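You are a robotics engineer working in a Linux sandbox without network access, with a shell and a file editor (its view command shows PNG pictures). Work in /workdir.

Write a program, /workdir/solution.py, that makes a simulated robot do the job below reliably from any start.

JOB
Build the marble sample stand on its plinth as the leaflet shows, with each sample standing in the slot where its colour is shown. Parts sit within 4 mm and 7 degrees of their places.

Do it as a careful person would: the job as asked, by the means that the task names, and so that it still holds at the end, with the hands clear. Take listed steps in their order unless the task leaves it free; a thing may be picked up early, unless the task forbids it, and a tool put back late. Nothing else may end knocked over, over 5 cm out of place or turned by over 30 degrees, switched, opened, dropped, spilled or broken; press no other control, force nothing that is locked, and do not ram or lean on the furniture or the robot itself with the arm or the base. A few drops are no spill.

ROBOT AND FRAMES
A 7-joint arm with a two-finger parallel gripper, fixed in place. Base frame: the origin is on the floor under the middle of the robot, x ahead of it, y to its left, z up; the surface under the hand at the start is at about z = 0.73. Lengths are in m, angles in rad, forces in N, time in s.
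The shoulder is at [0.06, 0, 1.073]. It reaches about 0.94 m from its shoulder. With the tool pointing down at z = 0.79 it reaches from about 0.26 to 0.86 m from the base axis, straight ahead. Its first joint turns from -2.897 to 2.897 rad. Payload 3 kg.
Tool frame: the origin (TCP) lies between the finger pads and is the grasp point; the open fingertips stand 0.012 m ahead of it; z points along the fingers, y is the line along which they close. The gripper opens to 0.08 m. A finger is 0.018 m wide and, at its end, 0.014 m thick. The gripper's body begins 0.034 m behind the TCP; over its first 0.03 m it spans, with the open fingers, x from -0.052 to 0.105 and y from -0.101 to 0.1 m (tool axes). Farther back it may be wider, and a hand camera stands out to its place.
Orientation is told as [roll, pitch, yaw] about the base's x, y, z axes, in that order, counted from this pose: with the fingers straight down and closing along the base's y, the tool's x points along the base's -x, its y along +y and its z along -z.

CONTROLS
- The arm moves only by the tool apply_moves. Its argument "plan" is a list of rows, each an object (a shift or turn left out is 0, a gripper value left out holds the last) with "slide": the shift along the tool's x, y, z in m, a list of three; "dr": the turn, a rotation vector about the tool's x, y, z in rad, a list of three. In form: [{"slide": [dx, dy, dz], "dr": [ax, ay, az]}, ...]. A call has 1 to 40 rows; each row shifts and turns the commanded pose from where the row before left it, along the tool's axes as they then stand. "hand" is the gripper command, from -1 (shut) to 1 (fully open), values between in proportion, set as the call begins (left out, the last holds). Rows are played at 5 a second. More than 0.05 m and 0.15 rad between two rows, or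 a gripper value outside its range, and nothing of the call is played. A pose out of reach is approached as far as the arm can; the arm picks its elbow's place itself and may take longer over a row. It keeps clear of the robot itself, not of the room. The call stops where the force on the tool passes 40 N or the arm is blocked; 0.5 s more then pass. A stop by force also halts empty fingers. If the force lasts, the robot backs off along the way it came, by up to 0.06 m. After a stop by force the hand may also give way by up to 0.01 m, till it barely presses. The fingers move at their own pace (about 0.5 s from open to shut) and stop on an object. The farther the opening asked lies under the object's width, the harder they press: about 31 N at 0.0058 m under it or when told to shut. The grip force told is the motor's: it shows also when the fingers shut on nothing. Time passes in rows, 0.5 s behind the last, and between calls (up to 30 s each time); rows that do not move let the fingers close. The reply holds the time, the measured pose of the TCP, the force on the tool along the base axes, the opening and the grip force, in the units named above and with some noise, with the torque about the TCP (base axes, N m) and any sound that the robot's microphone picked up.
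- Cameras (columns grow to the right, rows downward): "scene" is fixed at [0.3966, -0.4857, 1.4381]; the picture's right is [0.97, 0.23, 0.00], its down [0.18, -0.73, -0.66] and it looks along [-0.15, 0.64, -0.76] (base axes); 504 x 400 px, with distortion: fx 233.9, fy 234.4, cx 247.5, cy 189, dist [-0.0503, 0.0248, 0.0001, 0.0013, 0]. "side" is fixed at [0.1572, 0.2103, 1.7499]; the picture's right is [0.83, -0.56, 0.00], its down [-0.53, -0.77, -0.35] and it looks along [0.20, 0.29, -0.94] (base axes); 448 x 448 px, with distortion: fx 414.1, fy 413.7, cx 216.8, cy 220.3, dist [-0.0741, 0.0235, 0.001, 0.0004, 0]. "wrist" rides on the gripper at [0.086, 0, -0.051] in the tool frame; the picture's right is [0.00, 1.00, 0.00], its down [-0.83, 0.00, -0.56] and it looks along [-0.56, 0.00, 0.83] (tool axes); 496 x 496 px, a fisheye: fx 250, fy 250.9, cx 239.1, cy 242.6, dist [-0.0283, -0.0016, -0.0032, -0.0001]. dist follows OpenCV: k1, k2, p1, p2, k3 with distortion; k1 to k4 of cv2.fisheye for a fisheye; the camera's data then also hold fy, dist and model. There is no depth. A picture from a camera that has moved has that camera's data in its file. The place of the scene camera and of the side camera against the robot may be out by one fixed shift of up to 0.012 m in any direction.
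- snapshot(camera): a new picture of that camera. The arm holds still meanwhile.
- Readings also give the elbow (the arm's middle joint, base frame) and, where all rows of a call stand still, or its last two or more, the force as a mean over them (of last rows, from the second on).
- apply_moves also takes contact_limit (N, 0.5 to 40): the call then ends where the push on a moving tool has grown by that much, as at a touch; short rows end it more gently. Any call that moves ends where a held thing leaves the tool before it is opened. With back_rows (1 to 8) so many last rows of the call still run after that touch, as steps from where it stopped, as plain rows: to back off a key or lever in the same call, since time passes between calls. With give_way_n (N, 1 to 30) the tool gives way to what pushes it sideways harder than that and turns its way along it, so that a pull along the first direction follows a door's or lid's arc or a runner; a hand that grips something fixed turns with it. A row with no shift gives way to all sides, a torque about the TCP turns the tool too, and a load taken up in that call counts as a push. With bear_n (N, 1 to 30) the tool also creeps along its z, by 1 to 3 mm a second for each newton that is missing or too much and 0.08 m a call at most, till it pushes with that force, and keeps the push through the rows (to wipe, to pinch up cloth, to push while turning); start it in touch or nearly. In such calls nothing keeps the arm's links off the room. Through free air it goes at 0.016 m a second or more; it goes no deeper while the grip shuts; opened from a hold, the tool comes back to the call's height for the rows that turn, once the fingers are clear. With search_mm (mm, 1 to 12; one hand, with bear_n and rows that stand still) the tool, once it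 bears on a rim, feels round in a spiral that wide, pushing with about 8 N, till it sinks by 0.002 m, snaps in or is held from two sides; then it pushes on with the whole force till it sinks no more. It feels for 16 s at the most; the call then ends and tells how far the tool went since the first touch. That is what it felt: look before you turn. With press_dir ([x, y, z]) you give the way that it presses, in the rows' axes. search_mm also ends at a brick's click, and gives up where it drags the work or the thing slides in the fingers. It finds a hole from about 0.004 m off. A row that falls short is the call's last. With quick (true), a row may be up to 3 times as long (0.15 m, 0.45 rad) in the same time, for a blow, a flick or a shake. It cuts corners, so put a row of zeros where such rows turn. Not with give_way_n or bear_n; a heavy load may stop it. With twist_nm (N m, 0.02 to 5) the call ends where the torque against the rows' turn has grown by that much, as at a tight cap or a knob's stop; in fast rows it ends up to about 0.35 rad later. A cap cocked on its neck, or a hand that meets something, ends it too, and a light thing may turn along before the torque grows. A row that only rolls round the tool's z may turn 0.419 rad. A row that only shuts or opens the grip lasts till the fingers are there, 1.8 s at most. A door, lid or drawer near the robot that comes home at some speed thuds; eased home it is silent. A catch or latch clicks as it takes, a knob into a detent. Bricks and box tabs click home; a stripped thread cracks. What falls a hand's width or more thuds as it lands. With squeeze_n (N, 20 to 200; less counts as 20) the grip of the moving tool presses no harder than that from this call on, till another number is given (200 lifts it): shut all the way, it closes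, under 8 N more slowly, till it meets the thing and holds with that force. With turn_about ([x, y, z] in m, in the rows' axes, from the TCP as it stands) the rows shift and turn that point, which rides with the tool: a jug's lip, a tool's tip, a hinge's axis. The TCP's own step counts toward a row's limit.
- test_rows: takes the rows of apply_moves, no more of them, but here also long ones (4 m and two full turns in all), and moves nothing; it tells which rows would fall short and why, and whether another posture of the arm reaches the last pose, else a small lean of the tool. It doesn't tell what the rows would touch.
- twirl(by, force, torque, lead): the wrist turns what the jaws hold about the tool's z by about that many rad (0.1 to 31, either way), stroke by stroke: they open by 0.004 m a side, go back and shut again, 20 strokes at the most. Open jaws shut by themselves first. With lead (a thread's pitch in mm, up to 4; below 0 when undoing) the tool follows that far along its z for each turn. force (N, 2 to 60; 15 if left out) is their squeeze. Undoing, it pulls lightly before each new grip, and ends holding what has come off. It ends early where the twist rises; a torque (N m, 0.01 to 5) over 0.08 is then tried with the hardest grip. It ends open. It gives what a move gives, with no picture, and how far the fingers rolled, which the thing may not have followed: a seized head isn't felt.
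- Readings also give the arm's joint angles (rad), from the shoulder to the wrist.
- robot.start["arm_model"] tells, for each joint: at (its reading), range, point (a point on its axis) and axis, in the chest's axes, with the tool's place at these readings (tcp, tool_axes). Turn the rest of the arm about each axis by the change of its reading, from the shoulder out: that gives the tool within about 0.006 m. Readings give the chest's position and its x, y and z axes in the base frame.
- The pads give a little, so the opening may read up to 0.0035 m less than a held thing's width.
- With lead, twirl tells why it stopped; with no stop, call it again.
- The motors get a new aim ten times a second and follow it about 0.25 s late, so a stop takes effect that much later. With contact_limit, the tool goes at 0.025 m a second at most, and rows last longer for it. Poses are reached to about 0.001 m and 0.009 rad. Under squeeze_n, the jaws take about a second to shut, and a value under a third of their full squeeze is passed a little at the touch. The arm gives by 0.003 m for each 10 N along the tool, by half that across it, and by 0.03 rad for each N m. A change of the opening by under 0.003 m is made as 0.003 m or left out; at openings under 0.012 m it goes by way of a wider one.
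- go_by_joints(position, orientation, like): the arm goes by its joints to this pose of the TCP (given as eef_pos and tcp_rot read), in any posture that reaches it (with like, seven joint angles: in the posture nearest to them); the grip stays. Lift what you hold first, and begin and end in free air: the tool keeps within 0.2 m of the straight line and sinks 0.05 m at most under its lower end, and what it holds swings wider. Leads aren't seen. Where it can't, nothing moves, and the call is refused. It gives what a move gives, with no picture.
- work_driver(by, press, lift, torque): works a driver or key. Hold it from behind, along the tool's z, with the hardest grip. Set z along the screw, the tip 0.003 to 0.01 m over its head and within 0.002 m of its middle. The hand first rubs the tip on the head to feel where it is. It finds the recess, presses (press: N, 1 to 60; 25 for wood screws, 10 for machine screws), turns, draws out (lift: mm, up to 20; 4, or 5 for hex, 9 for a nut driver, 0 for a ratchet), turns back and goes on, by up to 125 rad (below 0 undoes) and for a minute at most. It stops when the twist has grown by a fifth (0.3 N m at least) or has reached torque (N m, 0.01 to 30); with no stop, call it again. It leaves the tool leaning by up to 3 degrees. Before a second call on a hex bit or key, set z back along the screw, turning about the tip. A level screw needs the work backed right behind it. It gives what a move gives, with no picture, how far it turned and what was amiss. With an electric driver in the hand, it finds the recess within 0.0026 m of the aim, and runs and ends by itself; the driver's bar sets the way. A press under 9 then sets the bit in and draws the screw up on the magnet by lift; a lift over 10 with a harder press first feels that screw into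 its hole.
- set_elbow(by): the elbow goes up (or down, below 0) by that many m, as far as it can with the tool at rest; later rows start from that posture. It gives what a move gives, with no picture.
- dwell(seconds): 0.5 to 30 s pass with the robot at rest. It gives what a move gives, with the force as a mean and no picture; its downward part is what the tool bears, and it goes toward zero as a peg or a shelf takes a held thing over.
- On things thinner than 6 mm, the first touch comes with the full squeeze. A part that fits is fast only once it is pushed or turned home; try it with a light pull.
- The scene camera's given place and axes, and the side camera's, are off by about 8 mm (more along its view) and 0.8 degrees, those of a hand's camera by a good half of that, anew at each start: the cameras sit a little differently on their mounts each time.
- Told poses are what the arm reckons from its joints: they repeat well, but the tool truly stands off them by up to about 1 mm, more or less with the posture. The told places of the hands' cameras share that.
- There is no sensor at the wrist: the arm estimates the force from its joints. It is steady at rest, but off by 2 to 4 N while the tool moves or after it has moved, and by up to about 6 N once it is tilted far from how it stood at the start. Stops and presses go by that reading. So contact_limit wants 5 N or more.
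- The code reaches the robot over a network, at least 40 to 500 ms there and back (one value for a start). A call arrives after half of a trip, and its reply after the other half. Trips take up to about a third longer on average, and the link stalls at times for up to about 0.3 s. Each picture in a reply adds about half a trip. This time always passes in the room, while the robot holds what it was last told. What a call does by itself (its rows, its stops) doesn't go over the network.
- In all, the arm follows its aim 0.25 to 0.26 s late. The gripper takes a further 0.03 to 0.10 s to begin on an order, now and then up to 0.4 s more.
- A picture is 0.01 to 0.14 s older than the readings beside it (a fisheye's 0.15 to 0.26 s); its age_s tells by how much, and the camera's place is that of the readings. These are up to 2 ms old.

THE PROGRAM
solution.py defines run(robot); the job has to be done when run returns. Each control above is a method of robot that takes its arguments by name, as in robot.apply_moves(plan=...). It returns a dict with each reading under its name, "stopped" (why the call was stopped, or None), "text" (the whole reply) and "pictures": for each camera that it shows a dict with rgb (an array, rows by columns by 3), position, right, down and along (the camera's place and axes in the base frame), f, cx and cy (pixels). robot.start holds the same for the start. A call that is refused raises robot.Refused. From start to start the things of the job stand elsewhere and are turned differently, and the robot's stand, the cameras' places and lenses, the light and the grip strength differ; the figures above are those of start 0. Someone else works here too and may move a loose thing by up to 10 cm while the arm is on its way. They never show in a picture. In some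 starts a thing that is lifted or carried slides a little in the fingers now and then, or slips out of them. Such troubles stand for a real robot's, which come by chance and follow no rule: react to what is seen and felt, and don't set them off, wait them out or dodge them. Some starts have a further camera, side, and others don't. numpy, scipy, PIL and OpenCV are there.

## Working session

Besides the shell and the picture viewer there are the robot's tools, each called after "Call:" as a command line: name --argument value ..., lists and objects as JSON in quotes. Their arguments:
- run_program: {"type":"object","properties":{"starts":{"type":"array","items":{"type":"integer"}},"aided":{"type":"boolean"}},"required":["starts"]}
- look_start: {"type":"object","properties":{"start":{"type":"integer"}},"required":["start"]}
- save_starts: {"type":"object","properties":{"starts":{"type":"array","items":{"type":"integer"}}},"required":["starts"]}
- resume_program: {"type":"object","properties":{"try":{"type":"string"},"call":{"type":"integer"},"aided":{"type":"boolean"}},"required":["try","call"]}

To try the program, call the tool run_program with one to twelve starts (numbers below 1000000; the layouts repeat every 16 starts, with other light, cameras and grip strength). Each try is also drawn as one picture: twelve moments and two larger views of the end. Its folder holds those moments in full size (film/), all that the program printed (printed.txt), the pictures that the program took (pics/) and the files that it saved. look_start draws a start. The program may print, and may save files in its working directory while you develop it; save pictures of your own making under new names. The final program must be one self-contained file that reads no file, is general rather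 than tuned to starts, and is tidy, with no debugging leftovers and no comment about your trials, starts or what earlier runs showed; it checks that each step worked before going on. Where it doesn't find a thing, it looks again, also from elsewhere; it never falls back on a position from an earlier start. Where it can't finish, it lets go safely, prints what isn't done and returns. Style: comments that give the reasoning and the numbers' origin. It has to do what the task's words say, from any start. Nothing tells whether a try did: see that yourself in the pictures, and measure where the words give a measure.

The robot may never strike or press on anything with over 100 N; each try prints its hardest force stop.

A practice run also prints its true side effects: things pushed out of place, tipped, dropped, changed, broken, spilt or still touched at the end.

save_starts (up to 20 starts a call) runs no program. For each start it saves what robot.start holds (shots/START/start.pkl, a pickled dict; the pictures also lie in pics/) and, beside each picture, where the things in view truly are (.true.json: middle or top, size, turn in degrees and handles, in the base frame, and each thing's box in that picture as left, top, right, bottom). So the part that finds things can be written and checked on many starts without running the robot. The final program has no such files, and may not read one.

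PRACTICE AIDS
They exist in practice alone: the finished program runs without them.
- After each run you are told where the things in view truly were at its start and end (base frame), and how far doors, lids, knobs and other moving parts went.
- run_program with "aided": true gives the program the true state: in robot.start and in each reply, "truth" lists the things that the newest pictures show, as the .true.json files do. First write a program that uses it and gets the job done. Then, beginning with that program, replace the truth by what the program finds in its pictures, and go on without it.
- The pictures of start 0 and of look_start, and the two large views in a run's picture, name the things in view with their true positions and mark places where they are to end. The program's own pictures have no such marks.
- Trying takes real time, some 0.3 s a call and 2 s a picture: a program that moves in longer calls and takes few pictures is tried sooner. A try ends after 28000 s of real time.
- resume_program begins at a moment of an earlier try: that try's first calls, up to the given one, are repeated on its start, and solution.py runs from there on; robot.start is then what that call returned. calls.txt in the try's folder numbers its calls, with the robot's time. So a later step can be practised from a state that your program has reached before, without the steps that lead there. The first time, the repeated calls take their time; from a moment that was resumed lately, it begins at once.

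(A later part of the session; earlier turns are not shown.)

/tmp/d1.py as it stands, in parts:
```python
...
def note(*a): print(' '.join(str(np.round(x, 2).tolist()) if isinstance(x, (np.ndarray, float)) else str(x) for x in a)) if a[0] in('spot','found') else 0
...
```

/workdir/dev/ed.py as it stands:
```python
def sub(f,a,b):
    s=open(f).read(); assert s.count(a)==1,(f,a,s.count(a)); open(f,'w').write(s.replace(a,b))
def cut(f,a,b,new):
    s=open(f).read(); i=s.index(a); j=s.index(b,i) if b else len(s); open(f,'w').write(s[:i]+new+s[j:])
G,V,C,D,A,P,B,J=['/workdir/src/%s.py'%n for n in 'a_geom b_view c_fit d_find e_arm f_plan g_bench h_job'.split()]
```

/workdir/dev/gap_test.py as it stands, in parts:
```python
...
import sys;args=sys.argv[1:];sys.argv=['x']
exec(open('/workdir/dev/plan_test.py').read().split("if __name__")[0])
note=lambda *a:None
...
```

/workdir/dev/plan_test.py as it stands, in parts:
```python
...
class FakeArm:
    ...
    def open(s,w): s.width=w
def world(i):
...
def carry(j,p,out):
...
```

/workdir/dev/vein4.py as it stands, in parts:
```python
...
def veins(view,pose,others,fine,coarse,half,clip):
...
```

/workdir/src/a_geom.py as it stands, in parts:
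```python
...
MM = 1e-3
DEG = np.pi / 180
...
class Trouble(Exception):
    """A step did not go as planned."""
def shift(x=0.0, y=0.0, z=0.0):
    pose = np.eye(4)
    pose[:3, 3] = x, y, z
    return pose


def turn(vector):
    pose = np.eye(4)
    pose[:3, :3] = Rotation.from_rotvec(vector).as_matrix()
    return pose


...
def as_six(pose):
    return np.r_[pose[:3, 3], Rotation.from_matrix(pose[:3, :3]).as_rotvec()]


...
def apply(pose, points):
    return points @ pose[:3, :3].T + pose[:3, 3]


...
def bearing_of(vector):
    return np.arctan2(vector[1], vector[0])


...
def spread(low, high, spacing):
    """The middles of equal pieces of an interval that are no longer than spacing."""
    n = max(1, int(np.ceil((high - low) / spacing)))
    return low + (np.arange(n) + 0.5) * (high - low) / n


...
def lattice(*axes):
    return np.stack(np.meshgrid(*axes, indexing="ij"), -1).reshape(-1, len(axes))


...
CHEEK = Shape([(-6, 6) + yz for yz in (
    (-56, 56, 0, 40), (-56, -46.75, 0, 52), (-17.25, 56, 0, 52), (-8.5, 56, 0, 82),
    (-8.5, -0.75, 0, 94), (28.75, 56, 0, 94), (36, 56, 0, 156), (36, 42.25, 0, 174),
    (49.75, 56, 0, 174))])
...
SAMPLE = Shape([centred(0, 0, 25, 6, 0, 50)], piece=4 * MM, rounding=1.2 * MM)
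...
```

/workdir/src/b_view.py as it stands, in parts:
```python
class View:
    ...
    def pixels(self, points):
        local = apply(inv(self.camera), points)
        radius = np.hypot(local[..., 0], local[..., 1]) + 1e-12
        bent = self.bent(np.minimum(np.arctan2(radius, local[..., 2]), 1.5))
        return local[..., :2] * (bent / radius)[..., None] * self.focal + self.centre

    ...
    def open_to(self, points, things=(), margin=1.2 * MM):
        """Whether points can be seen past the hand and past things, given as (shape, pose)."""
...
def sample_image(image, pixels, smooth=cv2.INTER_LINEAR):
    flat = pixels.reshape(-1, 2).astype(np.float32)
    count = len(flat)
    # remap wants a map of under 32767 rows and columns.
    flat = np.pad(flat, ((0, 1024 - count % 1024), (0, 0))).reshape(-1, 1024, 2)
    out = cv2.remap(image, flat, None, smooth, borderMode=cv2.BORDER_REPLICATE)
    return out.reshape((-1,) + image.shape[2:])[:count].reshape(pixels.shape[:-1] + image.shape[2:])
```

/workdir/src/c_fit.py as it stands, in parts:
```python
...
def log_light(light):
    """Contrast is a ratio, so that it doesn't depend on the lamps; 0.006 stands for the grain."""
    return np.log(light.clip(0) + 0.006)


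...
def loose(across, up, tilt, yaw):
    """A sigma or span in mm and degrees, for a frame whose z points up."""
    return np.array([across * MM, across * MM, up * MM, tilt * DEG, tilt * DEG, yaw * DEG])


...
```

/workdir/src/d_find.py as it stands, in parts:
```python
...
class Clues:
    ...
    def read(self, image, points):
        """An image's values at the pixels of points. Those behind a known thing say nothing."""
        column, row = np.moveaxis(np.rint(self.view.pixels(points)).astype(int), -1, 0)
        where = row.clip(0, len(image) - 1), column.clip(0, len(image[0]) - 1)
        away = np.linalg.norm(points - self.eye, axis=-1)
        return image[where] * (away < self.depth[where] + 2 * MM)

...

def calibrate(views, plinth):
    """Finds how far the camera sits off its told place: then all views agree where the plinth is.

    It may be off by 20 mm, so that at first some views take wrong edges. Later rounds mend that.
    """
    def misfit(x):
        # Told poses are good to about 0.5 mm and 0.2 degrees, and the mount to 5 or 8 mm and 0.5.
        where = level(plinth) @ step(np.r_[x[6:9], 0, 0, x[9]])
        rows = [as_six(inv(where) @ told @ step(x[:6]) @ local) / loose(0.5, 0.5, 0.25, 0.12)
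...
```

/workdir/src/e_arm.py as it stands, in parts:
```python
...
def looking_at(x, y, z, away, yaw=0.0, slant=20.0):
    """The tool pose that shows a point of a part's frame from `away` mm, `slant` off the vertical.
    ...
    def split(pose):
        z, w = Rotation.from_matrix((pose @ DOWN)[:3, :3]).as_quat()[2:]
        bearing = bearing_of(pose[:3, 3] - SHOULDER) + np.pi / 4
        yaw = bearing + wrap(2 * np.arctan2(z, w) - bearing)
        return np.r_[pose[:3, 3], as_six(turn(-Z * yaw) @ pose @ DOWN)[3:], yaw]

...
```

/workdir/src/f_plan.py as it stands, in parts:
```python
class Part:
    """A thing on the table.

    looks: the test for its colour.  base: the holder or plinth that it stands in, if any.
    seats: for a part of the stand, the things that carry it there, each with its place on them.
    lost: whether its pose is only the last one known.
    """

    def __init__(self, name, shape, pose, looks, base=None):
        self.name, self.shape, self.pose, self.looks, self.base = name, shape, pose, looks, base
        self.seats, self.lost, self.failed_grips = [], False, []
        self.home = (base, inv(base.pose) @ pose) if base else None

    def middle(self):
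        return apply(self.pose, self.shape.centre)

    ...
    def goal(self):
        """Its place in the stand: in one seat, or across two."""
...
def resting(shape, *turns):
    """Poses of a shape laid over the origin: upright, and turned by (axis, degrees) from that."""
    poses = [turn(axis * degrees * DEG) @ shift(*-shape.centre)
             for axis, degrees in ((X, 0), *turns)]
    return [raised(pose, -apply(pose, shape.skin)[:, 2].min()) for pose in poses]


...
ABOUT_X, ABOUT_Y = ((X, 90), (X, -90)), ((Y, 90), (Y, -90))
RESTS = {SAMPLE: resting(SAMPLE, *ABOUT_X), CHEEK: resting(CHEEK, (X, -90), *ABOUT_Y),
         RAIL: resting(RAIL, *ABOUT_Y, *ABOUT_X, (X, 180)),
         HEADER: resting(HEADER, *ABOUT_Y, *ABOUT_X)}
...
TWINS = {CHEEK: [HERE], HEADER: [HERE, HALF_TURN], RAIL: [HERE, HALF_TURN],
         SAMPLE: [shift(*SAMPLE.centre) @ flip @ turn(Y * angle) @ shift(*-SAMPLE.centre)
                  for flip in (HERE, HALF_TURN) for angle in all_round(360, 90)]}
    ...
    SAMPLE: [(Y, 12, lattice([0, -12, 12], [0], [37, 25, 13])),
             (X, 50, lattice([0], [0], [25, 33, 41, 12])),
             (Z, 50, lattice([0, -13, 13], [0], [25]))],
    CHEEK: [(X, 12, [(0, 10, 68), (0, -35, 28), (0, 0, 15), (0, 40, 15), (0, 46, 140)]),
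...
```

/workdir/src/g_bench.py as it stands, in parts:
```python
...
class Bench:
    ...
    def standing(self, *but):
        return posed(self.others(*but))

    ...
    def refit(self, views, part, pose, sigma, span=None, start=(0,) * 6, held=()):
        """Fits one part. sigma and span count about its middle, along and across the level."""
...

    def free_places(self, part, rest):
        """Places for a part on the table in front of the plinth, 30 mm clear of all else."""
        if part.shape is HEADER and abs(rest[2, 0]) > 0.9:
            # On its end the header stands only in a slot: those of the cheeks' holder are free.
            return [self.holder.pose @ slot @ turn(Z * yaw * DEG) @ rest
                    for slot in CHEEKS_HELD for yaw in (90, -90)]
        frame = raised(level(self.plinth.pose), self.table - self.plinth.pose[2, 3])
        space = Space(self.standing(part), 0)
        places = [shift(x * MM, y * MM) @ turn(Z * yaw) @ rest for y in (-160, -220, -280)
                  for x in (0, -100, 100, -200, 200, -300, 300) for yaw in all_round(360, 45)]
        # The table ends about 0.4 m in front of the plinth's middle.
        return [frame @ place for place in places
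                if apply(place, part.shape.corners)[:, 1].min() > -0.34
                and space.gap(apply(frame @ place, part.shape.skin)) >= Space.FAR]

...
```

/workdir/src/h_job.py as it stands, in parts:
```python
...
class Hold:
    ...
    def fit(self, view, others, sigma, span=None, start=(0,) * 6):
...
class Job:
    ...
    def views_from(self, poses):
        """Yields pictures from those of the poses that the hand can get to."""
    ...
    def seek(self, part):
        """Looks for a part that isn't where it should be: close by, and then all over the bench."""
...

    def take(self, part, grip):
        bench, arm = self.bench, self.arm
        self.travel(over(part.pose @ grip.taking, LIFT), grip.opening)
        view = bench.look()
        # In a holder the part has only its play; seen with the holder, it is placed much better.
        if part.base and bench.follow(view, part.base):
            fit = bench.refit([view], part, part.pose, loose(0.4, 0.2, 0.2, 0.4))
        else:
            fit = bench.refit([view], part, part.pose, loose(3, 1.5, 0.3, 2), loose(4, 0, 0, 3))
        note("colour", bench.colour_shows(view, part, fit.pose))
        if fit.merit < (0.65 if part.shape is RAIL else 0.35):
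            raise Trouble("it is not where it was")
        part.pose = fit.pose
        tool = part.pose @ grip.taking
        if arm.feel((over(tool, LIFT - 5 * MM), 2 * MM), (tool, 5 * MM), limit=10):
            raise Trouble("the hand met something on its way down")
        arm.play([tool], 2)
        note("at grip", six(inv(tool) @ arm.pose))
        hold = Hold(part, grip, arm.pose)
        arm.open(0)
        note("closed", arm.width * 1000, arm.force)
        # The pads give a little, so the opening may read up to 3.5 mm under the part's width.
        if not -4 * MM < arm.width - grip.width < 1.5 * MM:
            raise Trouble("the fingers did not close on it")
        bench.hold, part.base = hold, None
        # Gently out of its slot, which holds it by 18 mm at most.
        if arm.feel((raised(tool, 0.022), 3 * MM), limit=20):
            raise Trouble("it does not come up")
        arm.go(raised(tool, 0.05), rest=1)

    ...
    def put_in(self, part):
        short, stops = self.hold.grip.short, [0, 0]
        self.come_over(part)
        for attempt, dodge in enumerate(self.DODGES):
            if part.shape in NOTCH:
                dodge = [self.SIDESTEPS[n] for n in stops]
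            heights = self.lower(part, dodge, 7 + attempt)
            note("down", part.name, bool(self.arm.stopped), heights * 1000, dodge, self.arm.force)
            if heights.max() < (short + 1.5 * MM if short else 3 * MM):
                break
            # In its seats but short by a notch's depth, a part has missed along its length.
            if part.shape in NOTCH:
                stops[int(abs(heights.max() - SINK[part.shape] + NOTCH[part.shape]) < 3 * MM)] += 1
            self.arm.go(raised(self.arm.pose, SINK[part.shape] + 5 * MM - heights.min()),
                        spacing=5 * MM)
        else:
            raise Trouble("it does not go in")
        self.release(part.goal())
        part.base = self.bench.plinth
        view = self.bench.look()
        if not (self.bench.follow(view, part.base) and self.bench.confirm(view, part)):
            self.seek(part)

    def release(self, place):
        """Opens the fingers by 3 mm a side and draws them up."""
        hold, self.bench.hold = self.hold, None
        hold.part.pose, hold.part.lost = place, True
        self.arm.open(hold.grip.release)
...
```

```bash
cd /workdir && python - <<'E'
exec(open('dev/ed.py').read())
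sub(D,'''def calibrate(views, plinth):''','''def veins(view, pose, others):
    """The pattern on a sample's front face at 2 px a millimetre, freed of grain and shading.

    It is blank where the face is hidden, and all over if that is seen at under 15 degrees.
    """
    across = spread(-21, 21, 0.5)
    points = apply(pose, lattice(across, [-6], across + 25) * MM)
    ray = points.mean(0) - view.camera[:3, 3]
    seen = view.open_to(points, others, 2 * MM) & (ray @ pose[:3, 1] > 0.26 * np.linalg.norm(ray))
    logs = log_light(sample_image(view.light, view.pixels(points))).mean(1)
    logs, seen = np.float32([logs * seen, seen]).reshape(2, len(across), -1)
    fine, coarse = (cv2.GaussianBlur(logs, (0, 0), px) / (cv2.GaussianBlur(seen, (0, 0), px) + 1e-6)
                    for px in (1.5, 4))
    return (fine - coarse) * seen


def calibrate(views, plinth):''')
sub(P,'''    lost: whether its pose is only the last one known.
''','''    lost: whether its pose is only the last one known.  veins: the pattern on a sample's front.
''')
sub(P,"self.seats, self.lost, self.failed_grips = [], False, []","self.seats, self.lost, self.failed_grips, self.veins = [], False, [], None")
sub(P,'''RESTS = {SAMPLE: resting(SAMPLE, *ABOUT_X), CHEEK: resting(CHEEK, (X, -90), *ABOUT_Y),
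''','''RESTS = {SAMPLE: resting(SAMPLE, *ABOUT_X, *ABOUT_Y, (X, 180)),
         CHEEK: resting(CHEEK, (X, -90), *ABOUT_Y),
''')
sub(P,'''             (X, 50, lattice([0], [0], [25, 33, 41, 12])),
             (Z, 50, lattice([0, -13, 13], [0], [25]))],''','''             (X, 50, lattice([0], [0], [25, 33, 17, 41, 9])),
             (Z, 50, lattice([0, -8, 8, -16, 16], [0], [25]))],''')
sub(B,'''    def free_places(self, part, rest):''','''    def match_veins(self, view, sample):
        """Tells which of its look-alike poses a sample has. False unless its front shows."""
        pose = self.refit([view], sample, sample.pose, loose(2, 2, 2, 2), loose(2, 2, 0, 0)).pose
        twins, others = [pose @ twin for twin in TWINS[SAMPLE]], self.standing(sample)
        # The patterns may be shifted by 2 mm. Unrelated ones correlate by up to about 0.2.
        scores = [cv2.matchTemplate(np.pad(sample.veins, 4), veins(view, twin, others),
                                    cv2.TM_CCORR_NORMED).max() for twin in twins]
        note("veins", sample.name, np.argmax(scores), np.array(scores, float))
        if max(scores) > 0.27:
            sample.pose = twins[np.argmax(scores)]
        return max(scores) > 0.27

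    def free_places(self, part, rest):''')
sub(J,'''    def take(self, part, grip):''','''    def find_top(self, sample):
        """Looks closely at the faces of a fallen sample. It is square, so only its veins tell how
        it has tumbled, and by them it goes in the way up that it came."""
        for side in (-90, 90):
            bearing = bearing_of(sample.pose[:, 1]) + side * DEG
            frame = shift(*sample.middle()) @ turn(Z * bearing)
            poses = (frame @ looking_at(0, 0, 0, away, yaw, 45)
                     for away in (130, 190) for yaw in (0, 25, -25, 50, -50))
            for view in islice(self.views_from(poses), 1):
                if self.bench.match_veins(view, sample):
                    return

    def take(self, part, grip):''')
sub(J,'''        part.pose = fit.pose
        tool = part.pose @ grip.taking
''','''        part.pose = fit.pose
        if part.shape is SAMPLE and not np.any(part.veins):
            part.veins = veins(view, part.pose, bench.standing(part))
        tool = part.pose @ grip.taking
''')
sub(J,'''                    self.seek(part)
                if part.base is bench.plinth:
                    return True
''','''                    self.seek(part)
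                if part.base is bench.plinth:
                    return True
                if part.base is None and np.any(part.veins):
                    self.find_top(part)
''')
sub(J,'''            # In its seats but short by a notch's depth''','''            # Seen end on, a cheek that a rim has tipped by 4 degrees is better gripped anew.
            if part.shape is CHEEK and np.ptp(heights) > 8 * MM:
                raise Trouble("it has turned in the fingers")
            # In its seats but short by a notch's depth''')
E
cat dev/x_drop.py; sed -n 1,60p dev/plan_test.py
```

```text
# ---- dev: lets parts fall on purpose, to practise the recovery
import os as _os
DROP = %s      # part indices to drop, index after which to stop, share of drops in carry
_rng = np.random.default_rng(int.from_bytes(_os.urandom(4), 'little'))
_st = {'job': None, 'todo': {}, 'armed': None}
_play, _take, _build = Arm.play, Job.take, Job.build
class _Done(BaseException): pass
def _newtake(self, part, grip):
    k = self.bench.parts.index(part)
    _st['job'] = self; _st['armed'] = None
    if k in DROP[0] and k not in _st['todo'] and _rng.random() < DROP[3]:
        _st['todo'][k] = 1
        _st['armed'] = dict(kind='carry' if _rng.random() < DROP[2] else 'lift', h=_rng.uniform(.022, .05), rows=int(_rng.integers(2, 11)), z0=None)
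    elif k in DROP[0]: _st['todo'][k] = 1
    return _take(self, part, grip)
def _newplay(self, poses, rest=0, **o):
    a = _st['armed']; job = _st['job']
    if a and job.hold and len(poses) and 'contact_limit' not in o:
        if a['kind'] == 'lift':
            _play(self, between(self.target, raised(self.target, a['h'] - .022)))
            more = between(self.target, raised(self.target, .015))
        elif a['z0'] is None:
            a['z0'] = 1
            return _play(self, poses, rest, **o)
        else:
            n = min(a['rows'], len(poses) - 1)
            _play(self, poses[:n]); more = poses[n:n + 2]
        _st['armed'] = None
        note('DROP', job.hold.part.name, a['kind'], a['h'] * 1000, a['rows'], six(self.pose @ job.hold.pose))
        _play(self, more, 1, hand=float(np.clip((self.width + .006) / .04 - 1, -1, 1)))
        _play(self, [], 2, hand=-1)
        self.stopped = 'dev drop: the held thing left the tool'
        return False
    return _play(self, poses, rest, **o)
def _newbuild(self, part):
    if self.bench.parts.index(part) > DROP[1]: raise _Done()
    return _build(self, part)
Arm.play, Job.take, Job.build = _newplay, _newtake, _newbuild
_run0 = run
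def run(robot):
    _st.update(job=None, todo={}, armed=None)
    try: _run0(robot)
    except _Done: print('dev: done')
# plans all grips and routes on the 16 layouts from the truth, with no robot
exec(open('/workdir/dev/lib.py').read())
import time
LEAF={3:(.442,.784,-47),0:(.366,.822,-35),15:(.364,.868,-44),8:(.573,.706,-53),9:(.781,.279,-87.6)}
PL={15:(.423,.564,-45),1:(.648,-.1,-90),3:(.529,.458,-45),7:(.4875,.4935,-45),13:(.648,-.1,-90),14:(.529,.458,-45)}
class FakeArm:
    width=.08
    def go(s,*t,**k): s.pose=t[-1]; s.way.append(len(t))
    def open(s,w): s.width=w
def world(i):
    global colour_at,match_colours
    T=truth(i);g=lambda n:[t for t in T if t['name']==n]
    j=Job.__new__(Job);j.arm=FakeArm();j.arm.way=[];b=j.bench=Bench(j.arm)
    P=tpose(g('stand plinth')[0],.752) if g('stand plinth') else shift(*PL[i][:2],.752)@turn(Z*PL[i][2]*DEG)
    b.plinth=Part('plinth',PLINTH,P,GREEN_STONE)
    rack=tpose(g('header sign')[0],.736)@inv(HEADER_HELD)
    cs=sorted(g('stepped cheek'),key=lambda t:-t['centre'][1]);holder=tpose(cs[0],.736)@inv(CHEEKS_HELD[0])
    leaf=shift(*LEAF[i][:2],.733)@turn(Z*LEAF[i][2]*DEG) if i in LEAF else shift(5,5,0)
    old=colour_at,match_colours
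    colour_at=lambda *a:np.zeros(3);match_colours=lambda *a:([4,8,6,7,2,1,5,0,3],1)
    b.list_parts([],rack,holder,leaf,*[tpose(t,.754) for t in g('slotted rail')])
    colour_at,match_colours=old
    j.arm.pose=P@looking_at(0,0,0,300,75,15)
    return j
def carry(j,p,out):
    b=j.bench
    for k in range(7):
        g,place=b.plan(p)
        if g is None:
            tool,way=b.space(p).way_out(p,apply(b.plinth.pose,-0.2*Y));out.append('DRAG(%d,%d t%d)'%(*(apply(inv(b.plinth.pose),way[:3,3])-inv(b.plinth.pose)[:3,3])[:2]*1000,round(np.degrees(np.arccos(min(1,-tool[2,2]))))))
            j.travel(raised(tool,.04),MM);j.arm.pose=raised(way@tool,.04);p.pose=way@p.pose
            low=apply(p.pose,p.shape.skin)[:,2].min()-.73
            if Space(b.standing(p),0).gap(apply(raised(p.pose,.002-low),p.shape.skin))>0: p.pose=raised(p.pose,-low)
            continue
        tool=p.pose@g.taking
        out.append('%s(%s t%d r%d %.3f%s)'%(p.name[:4] if p.shape is not SAMPLE else 's',','.join('%d'%round(x*1000) for x in g.tool[:3,3]),round(np.degrees(np.arccos(min(1,-tool[2,2])))),round(six(g.rock)[3]),wrist(tool)[0],'' if place is None else ' RELAY'))
        j.travel(over(tool,.04),g.opening);j.bench.hold=Hold(p,g,tool);p.base=None;j.arm.pose=raised(tool,.05);j.arm.width=g.width
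        end=p.goal() if place is None else place
        j.travel(raised(end,SINK[p.shape]+.02 if place is None else .025)@g.tool)
        j.bench.hold=None;p.pose=end;p.lost=False;j.arm.pose=raised(end@g.tool,.045+g.short);j.arm.width=g.release
        if place is None: p.base=b.plinth;return
    raise Trouble('relays without end')
if __name__=='__main__':
  note=lambda *a:None
  for i in map(int,sys.argv[1:]):
    j=world(i);out=[];t=time.time()
    for p in j.bench.parts:
        try: carry(j,p,out)
        except Trouble as e: out.append('!!'+p.name+str(e));j.bench.hold=None;p.pose=p.goal();p.lost=False
    print(i,round(time.time()-t),' '.join(out))
```

```bash
cd /workdir && cat > dev/twin_test.py <<'E'
exec(open('/workdir/dev/plan_test.py').read().split("if __name__")[0])
note=lambda *a:None
six=lambda p:(as_six(p)/loose(1,1,1,1)).round(1)
rng=np.random.default_rng(int(sys.argv[1]))
for n in range(int(sys.argv[2])):
    i=int(rng.choice([0,3,8,9,15,1,13]));j=world(i);b=j.bench;k=int(rng.integers(5,14))
    for p in b.parts[:k]: p.pose=p.goal();p.base=b.plinth
    p=b.parts[k];kind=rng.choice(['slot','racktop','table','flat','ontop'])
    if kind=='slot': base=p.pose
    elif kind=='racktop': base=p.pose@shift(0,.02,.012)
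    elif kind=='ontop':
        if k<6: continue
        base=b.parts[k-1].pose@shift(z=.05)
    else: base=b.plinth.pose@shift(rng.uniform(-.25,.1),rng.uniform(-.25,-.14),-.022)@turn(Z*rng.normal(0,.5))@RESTS[SAMPLE][0 if kind=='table' else rng.integers(1,3)]
    tw=int(rng.integers(1,8));p.pose=base@TWINS[SAMPLE][tw];p.base=None;out=[];t=time.time()
    try: carry(j,p,out)
    except Trouble as e: out.append('!!'+str(e))
    print(i,k,kind,tw,'%.0fs'%(time.time()-t),' '.join(out).replace(' RELAY','>'),flush=True)
E
(timeout 500 python dev/twin_test.py 1 30 > /tmp/t1.txt 2>&1 &); timeout 500 python dev/twin_test.py 2 30 > /tmp/t2.txt 2>&1; sleep 20; cat /tmp/t1.txt /tmp/t2.txt | sort -k3,4 | cut -c1-190
```

```text
15 11 flat 1 2s s(0,7,25 t0 r0 0.517>) s(0,10,41 t50 r0 0.415>) s(0,0,45 t25 r0 0.436)
8 5 flat 1 4s s(16,-7,25 t0 r0 0.428>) s(0,-10,41 t50 r0 0.424>) s(0,0,43 t10 r0 0.474)
0 12 flat 2 3s s(0,7,25 t0 r0 0.445>) s(0,10,41 t50 r0 0.415>) s(0,0,45 t25 r0 0.436)
3 13 flat 3 1s s(0,10,41 t50 r0 0.404>) s(0,0,55 t0 r0 0.426)
8 9 flat 3 2s s(0,7,25 t0 r0 0.441>) s(0,10,41 t50 r0 0.424>) s(0,0,43 t10 r0 0.481)
9 5 flat 3 0s s(0,-10,41 t50 r0 0.391>) s(0,0,43 t10 r0 0.354)
15 8 flat 4 0s s(0,10,41 t50 r0 0.655>) s(0,0,43 t10 r0 0.423)
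15 9 flat 4 2s s(0,8,25 t0 r0 0.464>) s(0,10,41 t50 r0 0.415>) s(0,0,43 t10 r0 0.423)
9 10 flat 5 1s s(0,10,41 t50 r0 0.444>) s(0,0,55 t0 r0 0.360)
0 13 flat 6 5s s(0,8,25 t0 r0 0.415>) s(0,10,41 t50 r0 0.381>) s(0,0,55 t0 r0 0.417)
1 9 flat 6 4s s(-8,-10,25 t20 r0 0.378>) s(0,-10,41 t50 r0 0.518>) s(0,0,43 t10 r0 0.386)
1 8 flat 7 2s s(0,8,25 t0 r0 0.341>) s(0,10,41 t50 r0 0.344>) s(0,0,42 t0 r0 0.395)
13 12 flat 7 1s s(0,13,41 t50 r0 0.409>) s(0,0,55 t0 r0 0.392)
13 6 flat 7 1s s(0,10,41 t50 r0 0.295>) s(0,0,43 t10 r0 0.358)
3 12 flat 7 1s s(0,10,41 t50 r0 0.440>) s(0,0,45 t25 r0 0.422)
9 9 flat 7 4s s(0,10,25 t0 r0 0.414>) s(0,10,41 t50 r0 0.344>) s(0,0,43 t10 r0 0.358)
13 13 ontop 2 4s s(0,-10,25 t40 r0 0.439>) s(0,-10,41 t50 r0 0.450>) s(0,0,55 t0 r0 0.392)
8 7 ontop 2 3s s(0,-10,25 t40 r0 0.473>) s(0,-10,41 t50 r0 0.515>) s(0,0,55 t0 r0 0.486)
0 12 ontop 3 4s s(0,-10,25 t40 r0 0.515>) s(0,-10,41 t50 r0 0.645>) s(0,0,45 t25 r0 0.423)
3 7 ontop 3 1s s(17,0,37 t40 r0 0.520>) s(0,0,55 t0 r0 0.423)
3 8 ontop 4 0s s(0,0,42 t0 r0 0.510)
3 9 ontop 4 0s s(0,0,55 t0 r0 0.558)
9 9 ontop 4 0s s(0,0,55 t0 r0 0.492)
15 9 ontop 5 3s s(0,10,25 t40 r0 0.480>) s(0,10,41 t50 r0 0.645>) s(0,0,43 t10 r0 0.423)
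13 6 ontop 6 2s s(0,0,8 t40 r0 0.457>) s(-25,0,37 t40 r0 0.364>) s(0,0,43 t10 r0 0.396)
15 10 ontop 6 3s s(0,10,25 t40 r0 0.451>) s(0,10,41 t50 r0 0.493>) s(0,0,55 t0 r0 0.417)
9 11 ontop 7 4s s(8,10,25 t40 r0 0.378>) s(0,10,41 t50 r0 0.399>) s(0,0,45 t25 r0 0.357)
13 9 racktop 1 1s s(-12,0,50 t40 r0 0.409>) s(0,0,42 t0 r0 0.352)
15 8 racktop 1 8s s(-5,0,25 t40 r0 0.652>) s(-16,10,25 t40 r0 0.456>) s(0,10,41 t50 r0 0.645>) s(0,0,43 t10 r0 0.423)
9 7 racktop 2 8s s(0,0,23 t0 r0 0.578>) s(0,0,0 t40 r0 0.380>) s(-25,0,37 t40 r0 0.364>) s(0,0,55 t0 r0 0.360)
3 7 racktop 5 4s s(-2,0,13 t0 r0 0.668>) s(-25,0,37 t40 r0 0.448>) s(0,0,55 t0 r0 0.423)
0 11 racktop 7 1s s(17,0,37 t40 r0 0.543>) s(0,0,55 t0 r0 0.470)
0 9 racktop 7 1s s(12,0,50 t40 r0 0.545>) s(0,0,43 t10 r0 0.504)
1 13 racktop 7 1s s(17,0,37 t40 r0 0.374>) s(0,0,55 t0 r0 0.349)
13 9 slot 1 3s s(-8,-10,25 t40 r0 0.421>) s(0,-10,41 t50 r0 0.469>) s(0,0,43 t10 r0 0.386)
15 6 slot 1 4s s(-21,0,25 t40 r0 0.673>) s(0,0,42 t50 r0 0.411>) s(0,0,43 t10 r0 0.470)
1 7 slot 3 2s s(8,10,25 t40 r0 0.584>) s(0,10,41 t50 r0 0.469>) s(0,0,55 t0 r0 0.392)
9 7 slot 3 4s s(2,0,37 t0 r0 0.564>) s(12,0,47 t45 r0 0.545>) s(0,0,55 t0 r0 0.360)
15 11 slot 4 1s s(0,0,41 t20 r0 0.666>) s(0,0,45 t25 r0 0.383)
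8 9 slot 5 3s s(-8,10,25 t40 r0 0.439>) s(0,10,41 t50 r0 0.448>) s(0,0,43 t10 r0 0.481)
9 7 slot 5 2s s(-2,0,37 t0 r0 0.564>) s(-12,0,47 t45 r0 0.545>) s(0,0,55 t0 r0 0.360)
9 9 slot 5 7s s(-2,0,37 t0 r0 0.498>) s(-5,0,37 t50 r0 0.452>) s(0,0,43 t10 r0 0.396)
3 9 slot 6 2s s(0,10,17 t40 r0 0.504>) s(0,10,41 t50 r0 0.450>) s(0,0,43 t10 r0 0.423)
3 9 table 1 1s s(0,0,42 t50 r0 0.428>) s(0,0,43 t10 r0 0.463)
8 12 table 1 1s s(0,0,42 t50 r0 0.485>) s(0,0,45 t25 r0 0.571)
9 11 table 1 1s s(0,0,42 t50 r0 0.397>) s(0,0,55 t0 r0 0.360)
13 5 table 2 2s s(0,0,8 t40 r0 0.369>) s(0,0,42 t50 r0 0.456>) s(0,0,43 t10 r0 0.396)
13 6 table 2 2s s(0,-10,9 t40 r0 0.277>) s(0,-13,41 t50 r0 0.385>) s(0,0,43 t10 r0 0.372)
15 9 table 2 3s s(0,-10,9 t40 r0 0.396>) s(0,-10,41 t50 r0 0.446>) s(0,0,43 t10 r0 0.418)
0 7 table 4 0s s(0,0,55 t0 r0 0.442)
9 10 table 4 0s s(0,0,55 t0 r0 0.353)
1 8 table 5 3s s(-10,0,25 t0 r0 0.361>) s(-25,0,37 t40 r0 0.364>) s(0,0,43 t10 r0 0.451)
15 10 table 5 4s s(-2,0,25 t0 r0 0.429>) s(0,0,42 t50 r0 0.411>) s(0,0,55 t0 r0 0.417)
8 10 table 6 5s s(-12,0,8 t50 r0 0.538>) s(-25,0,37 t40 r0 0.476>) s(0,0,55 t0 r0 0.486)
8 12 table 6 2s s(0,10,9 t40 r0 0.369>) s(0,10,41 t50 r0 0.582>) s(0,0,45 t25 r0 0.475)
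1 7 table 7 0s s(0,0,42 t50 r0 0.351>) s(0,0,55 t0 r0 0.392)
13 12 table 7 0s s(0,0,42 t50 r0 0.374>) s(0,0,49 t20 r0 0.347)
13 12 table 7 0s s(0,0,42 t50 r0 0.411>) s(0,0,49 t20 r0 0.347)
13 7 table 7 0s s(0,0,42 t50 r0 0.285>) s(0,0,55 t0 r0 0.392)
```

```bash
cd /workdir && ls && ls old && wc -l src/*.py && cat dev/drop.sh && cat build.py
```

```text
build.py
dev
old
pics
runs
shots
solution.py
src
start0
truthtab.py
solution_final_027.py
src_v1
src_v2
src_v3
src_v4
src_v5
src_v6
src_v7
src_v8
src_v9
   229 src/a_geom.py
    62 src/b_view.py
   186 src/c_fit.py
   359 src/d_find.py
   184 src/e_arm.py
   327 src/f_plan.py
   311 src/g_bench.py
   410 src/h_job.py
  2068 total
#!/bin/bash
# dev/drop.sh '([0,1],1,.3,1)'
cd /workdir; python - "$1" <<'P'
import sys
open('/tmp/x_drop.py','w').write(open('dev/x_drop.py').read().replace('%s',sys.argv[1],1))
P
python build.py dev /tmp/x_drop.py
"""python build.py dev [extra.py] | final"""
import glob,sys,re
src=''.join(open(f).read() for f in sorted(glob.glob('/workdir/src/[a-y]_*.py')))
if sys.argv[1]=='dev':
    for f in sys.argv[2:]: src+='\n'+open(f).read()
    src+=open('/workdir/dev/harness.py').read()
else:
    src=re.sub(r'(?m)^ *note\(.*\n','',src)
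    assert 'note(' not in src
compile(src,'solution.py','exec')
open('/workdir/solution.py','w').write(src)
print(len(src.splitlines()),'lines')
```

```bash
cd /workdir && diff -r old/src_v9 src | head -400
```

```text
diff -r old/src_v9/d_find.py src/d_find.py
286a287,302
> def veins(view, pose, others):
>     """The pattern on a sample's front face at 2 px a millimetre, freed of grain and shading.
> 
>     It is blank where the face is hidden, and all over if that is seen at under 15 degrees.
>     """
>     across = spread(-21, 21, 0.5)
>     points = apply(pose, lattice(across, [-6], across + 25) * MM)
>     ray = points.mean(0) - view.camera[:3, 3]
>     seen = view.open_to(points, others, 2 * MM) & (ray @ pose[:3, 1] > 0.26 * np.linalg.norm(ray))
>     logs = log_light(sample_image(view.light, view.pixels(points))).mean(1)
>     logs, seen = np.float32([logs * seen, seen]).reshape(2, len(across), -1)
>     fine, coarse = (cv2.GaussianBlur(logs, (0, 0), px) / (cv2.GaussianBlur(seen, (0, 0), px) + 1e-6)
>                     for px in (1.5, 4))
>     return (fine - coarse) * seen
> 
> 
diff -r old/src_v9/f_plan.py src/f_plan.py
8c8
<     lost: whether its pose is only the last one known.
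---
>     lost: whether its pose is only the last one known.  veins: the pattern on a sample's front.
13c13
<         self.seats, self.lost, self.failed_grips = [], False, []
---
>         self.seats, self.lost, self.failed_grips, self.veins = [], False, [], None
79c79,80
< RESTS = {SAMPLE: resting(SAMPLE, *ABOUT_X), CHEEK: resting(CHEEK, (X, -90), *ABOUT_Y),
---
> RESTS = {SAMPLE: resting(SAMPLE, *ABOUT_X, *ABOUT_Y, (X, 180)),
>          CHEEK: resting(CHEEK, (X, -90), *ABOUT_Y),
159,160c160,161
<              (X, 50, lattice([0], [0], [25, 33, 41, 12])),
<              (Z, 50, lattice([0, -13, 13], [0], [25]))],
---
>              (X, 50, lattice([0], [0], [25, 33, 17, 41, 9])),
>              (Z, 50, lattice([0, -8, 8, -16, 16], [0], [25]))],
diff -r old/src_v9/g_bench.py src/g_bench.py
253a254,265
>     def match_veins(self, view, sample):
>         """Tells which of its look-alike poses a sample has. False unless its front shows."""
>         pose = self.refit([view], sample, sample.pose, loose(2, 2, 2, 2), loose(2, 2, 0, 0)).pose
>         twins, others = [pose @ twin for twin in TWINS[SAMPLE]], self.standing(sample)
>         # The patterns may be shifted by 2 mm. Unrelated ones correlate by up to about 0.2.
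>         scores = [cv2.matchTemplate(np.pad(sample.veins, 4), veins(view, twin, others),
>                                     cv2.TM_CCORR_NORMED).max() for twin in twins]
>         note("veins", sample.name, np.argmax(scores), np.array(scores, float))
>         if max(scores) > 0.27:
>             sample.pose = twins[np.argmax(scores)]
>         return max(scores) > 0.27
> 
diff -r old/src_v9/h_job.py src/h_job.py
125a126,137
>     def find_top(self, sample):
>         """Looks closely at the faces of a fallen sample. It is square, so only its veins tell how
>         it has tumbled, and by them it goes in the way up that it came."""
>         for side in (-90, 90):
>             bearing = bearing_of(sample.pose[:, 1]) + side * DEG
>             frame = shift(*sample.middle()) @ turn(Z * bearing)
>             poses = (frame @ looking_at(0, 0, 0, away, yaw, 45)
>                      for away in (130, 190) for yaw in (0, 25, -25, 50, -50))
>             for view in islice(self.views_from(poses), 1):
>                 if self.bench.match_veins(view, sample):
>                     return
> 
138a151,152
>         if part.shape is SAMPLE and not np.any(part.veins):
>             part.veins = veins(view, part.pose, bench.standing(part))
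246a261,263
>             # Seen end on, a cheek that a rim has tipped by 4 degrees is better gripped anew.
>             if part.shape is CHEEK and np.ptp(heights) > 8 * MM:
>                 raise Trouble("it has turned in the fingers")
325a343,344
>                 if part.base is None and np.any(part.veins):
>                     self.find_top(part)
```

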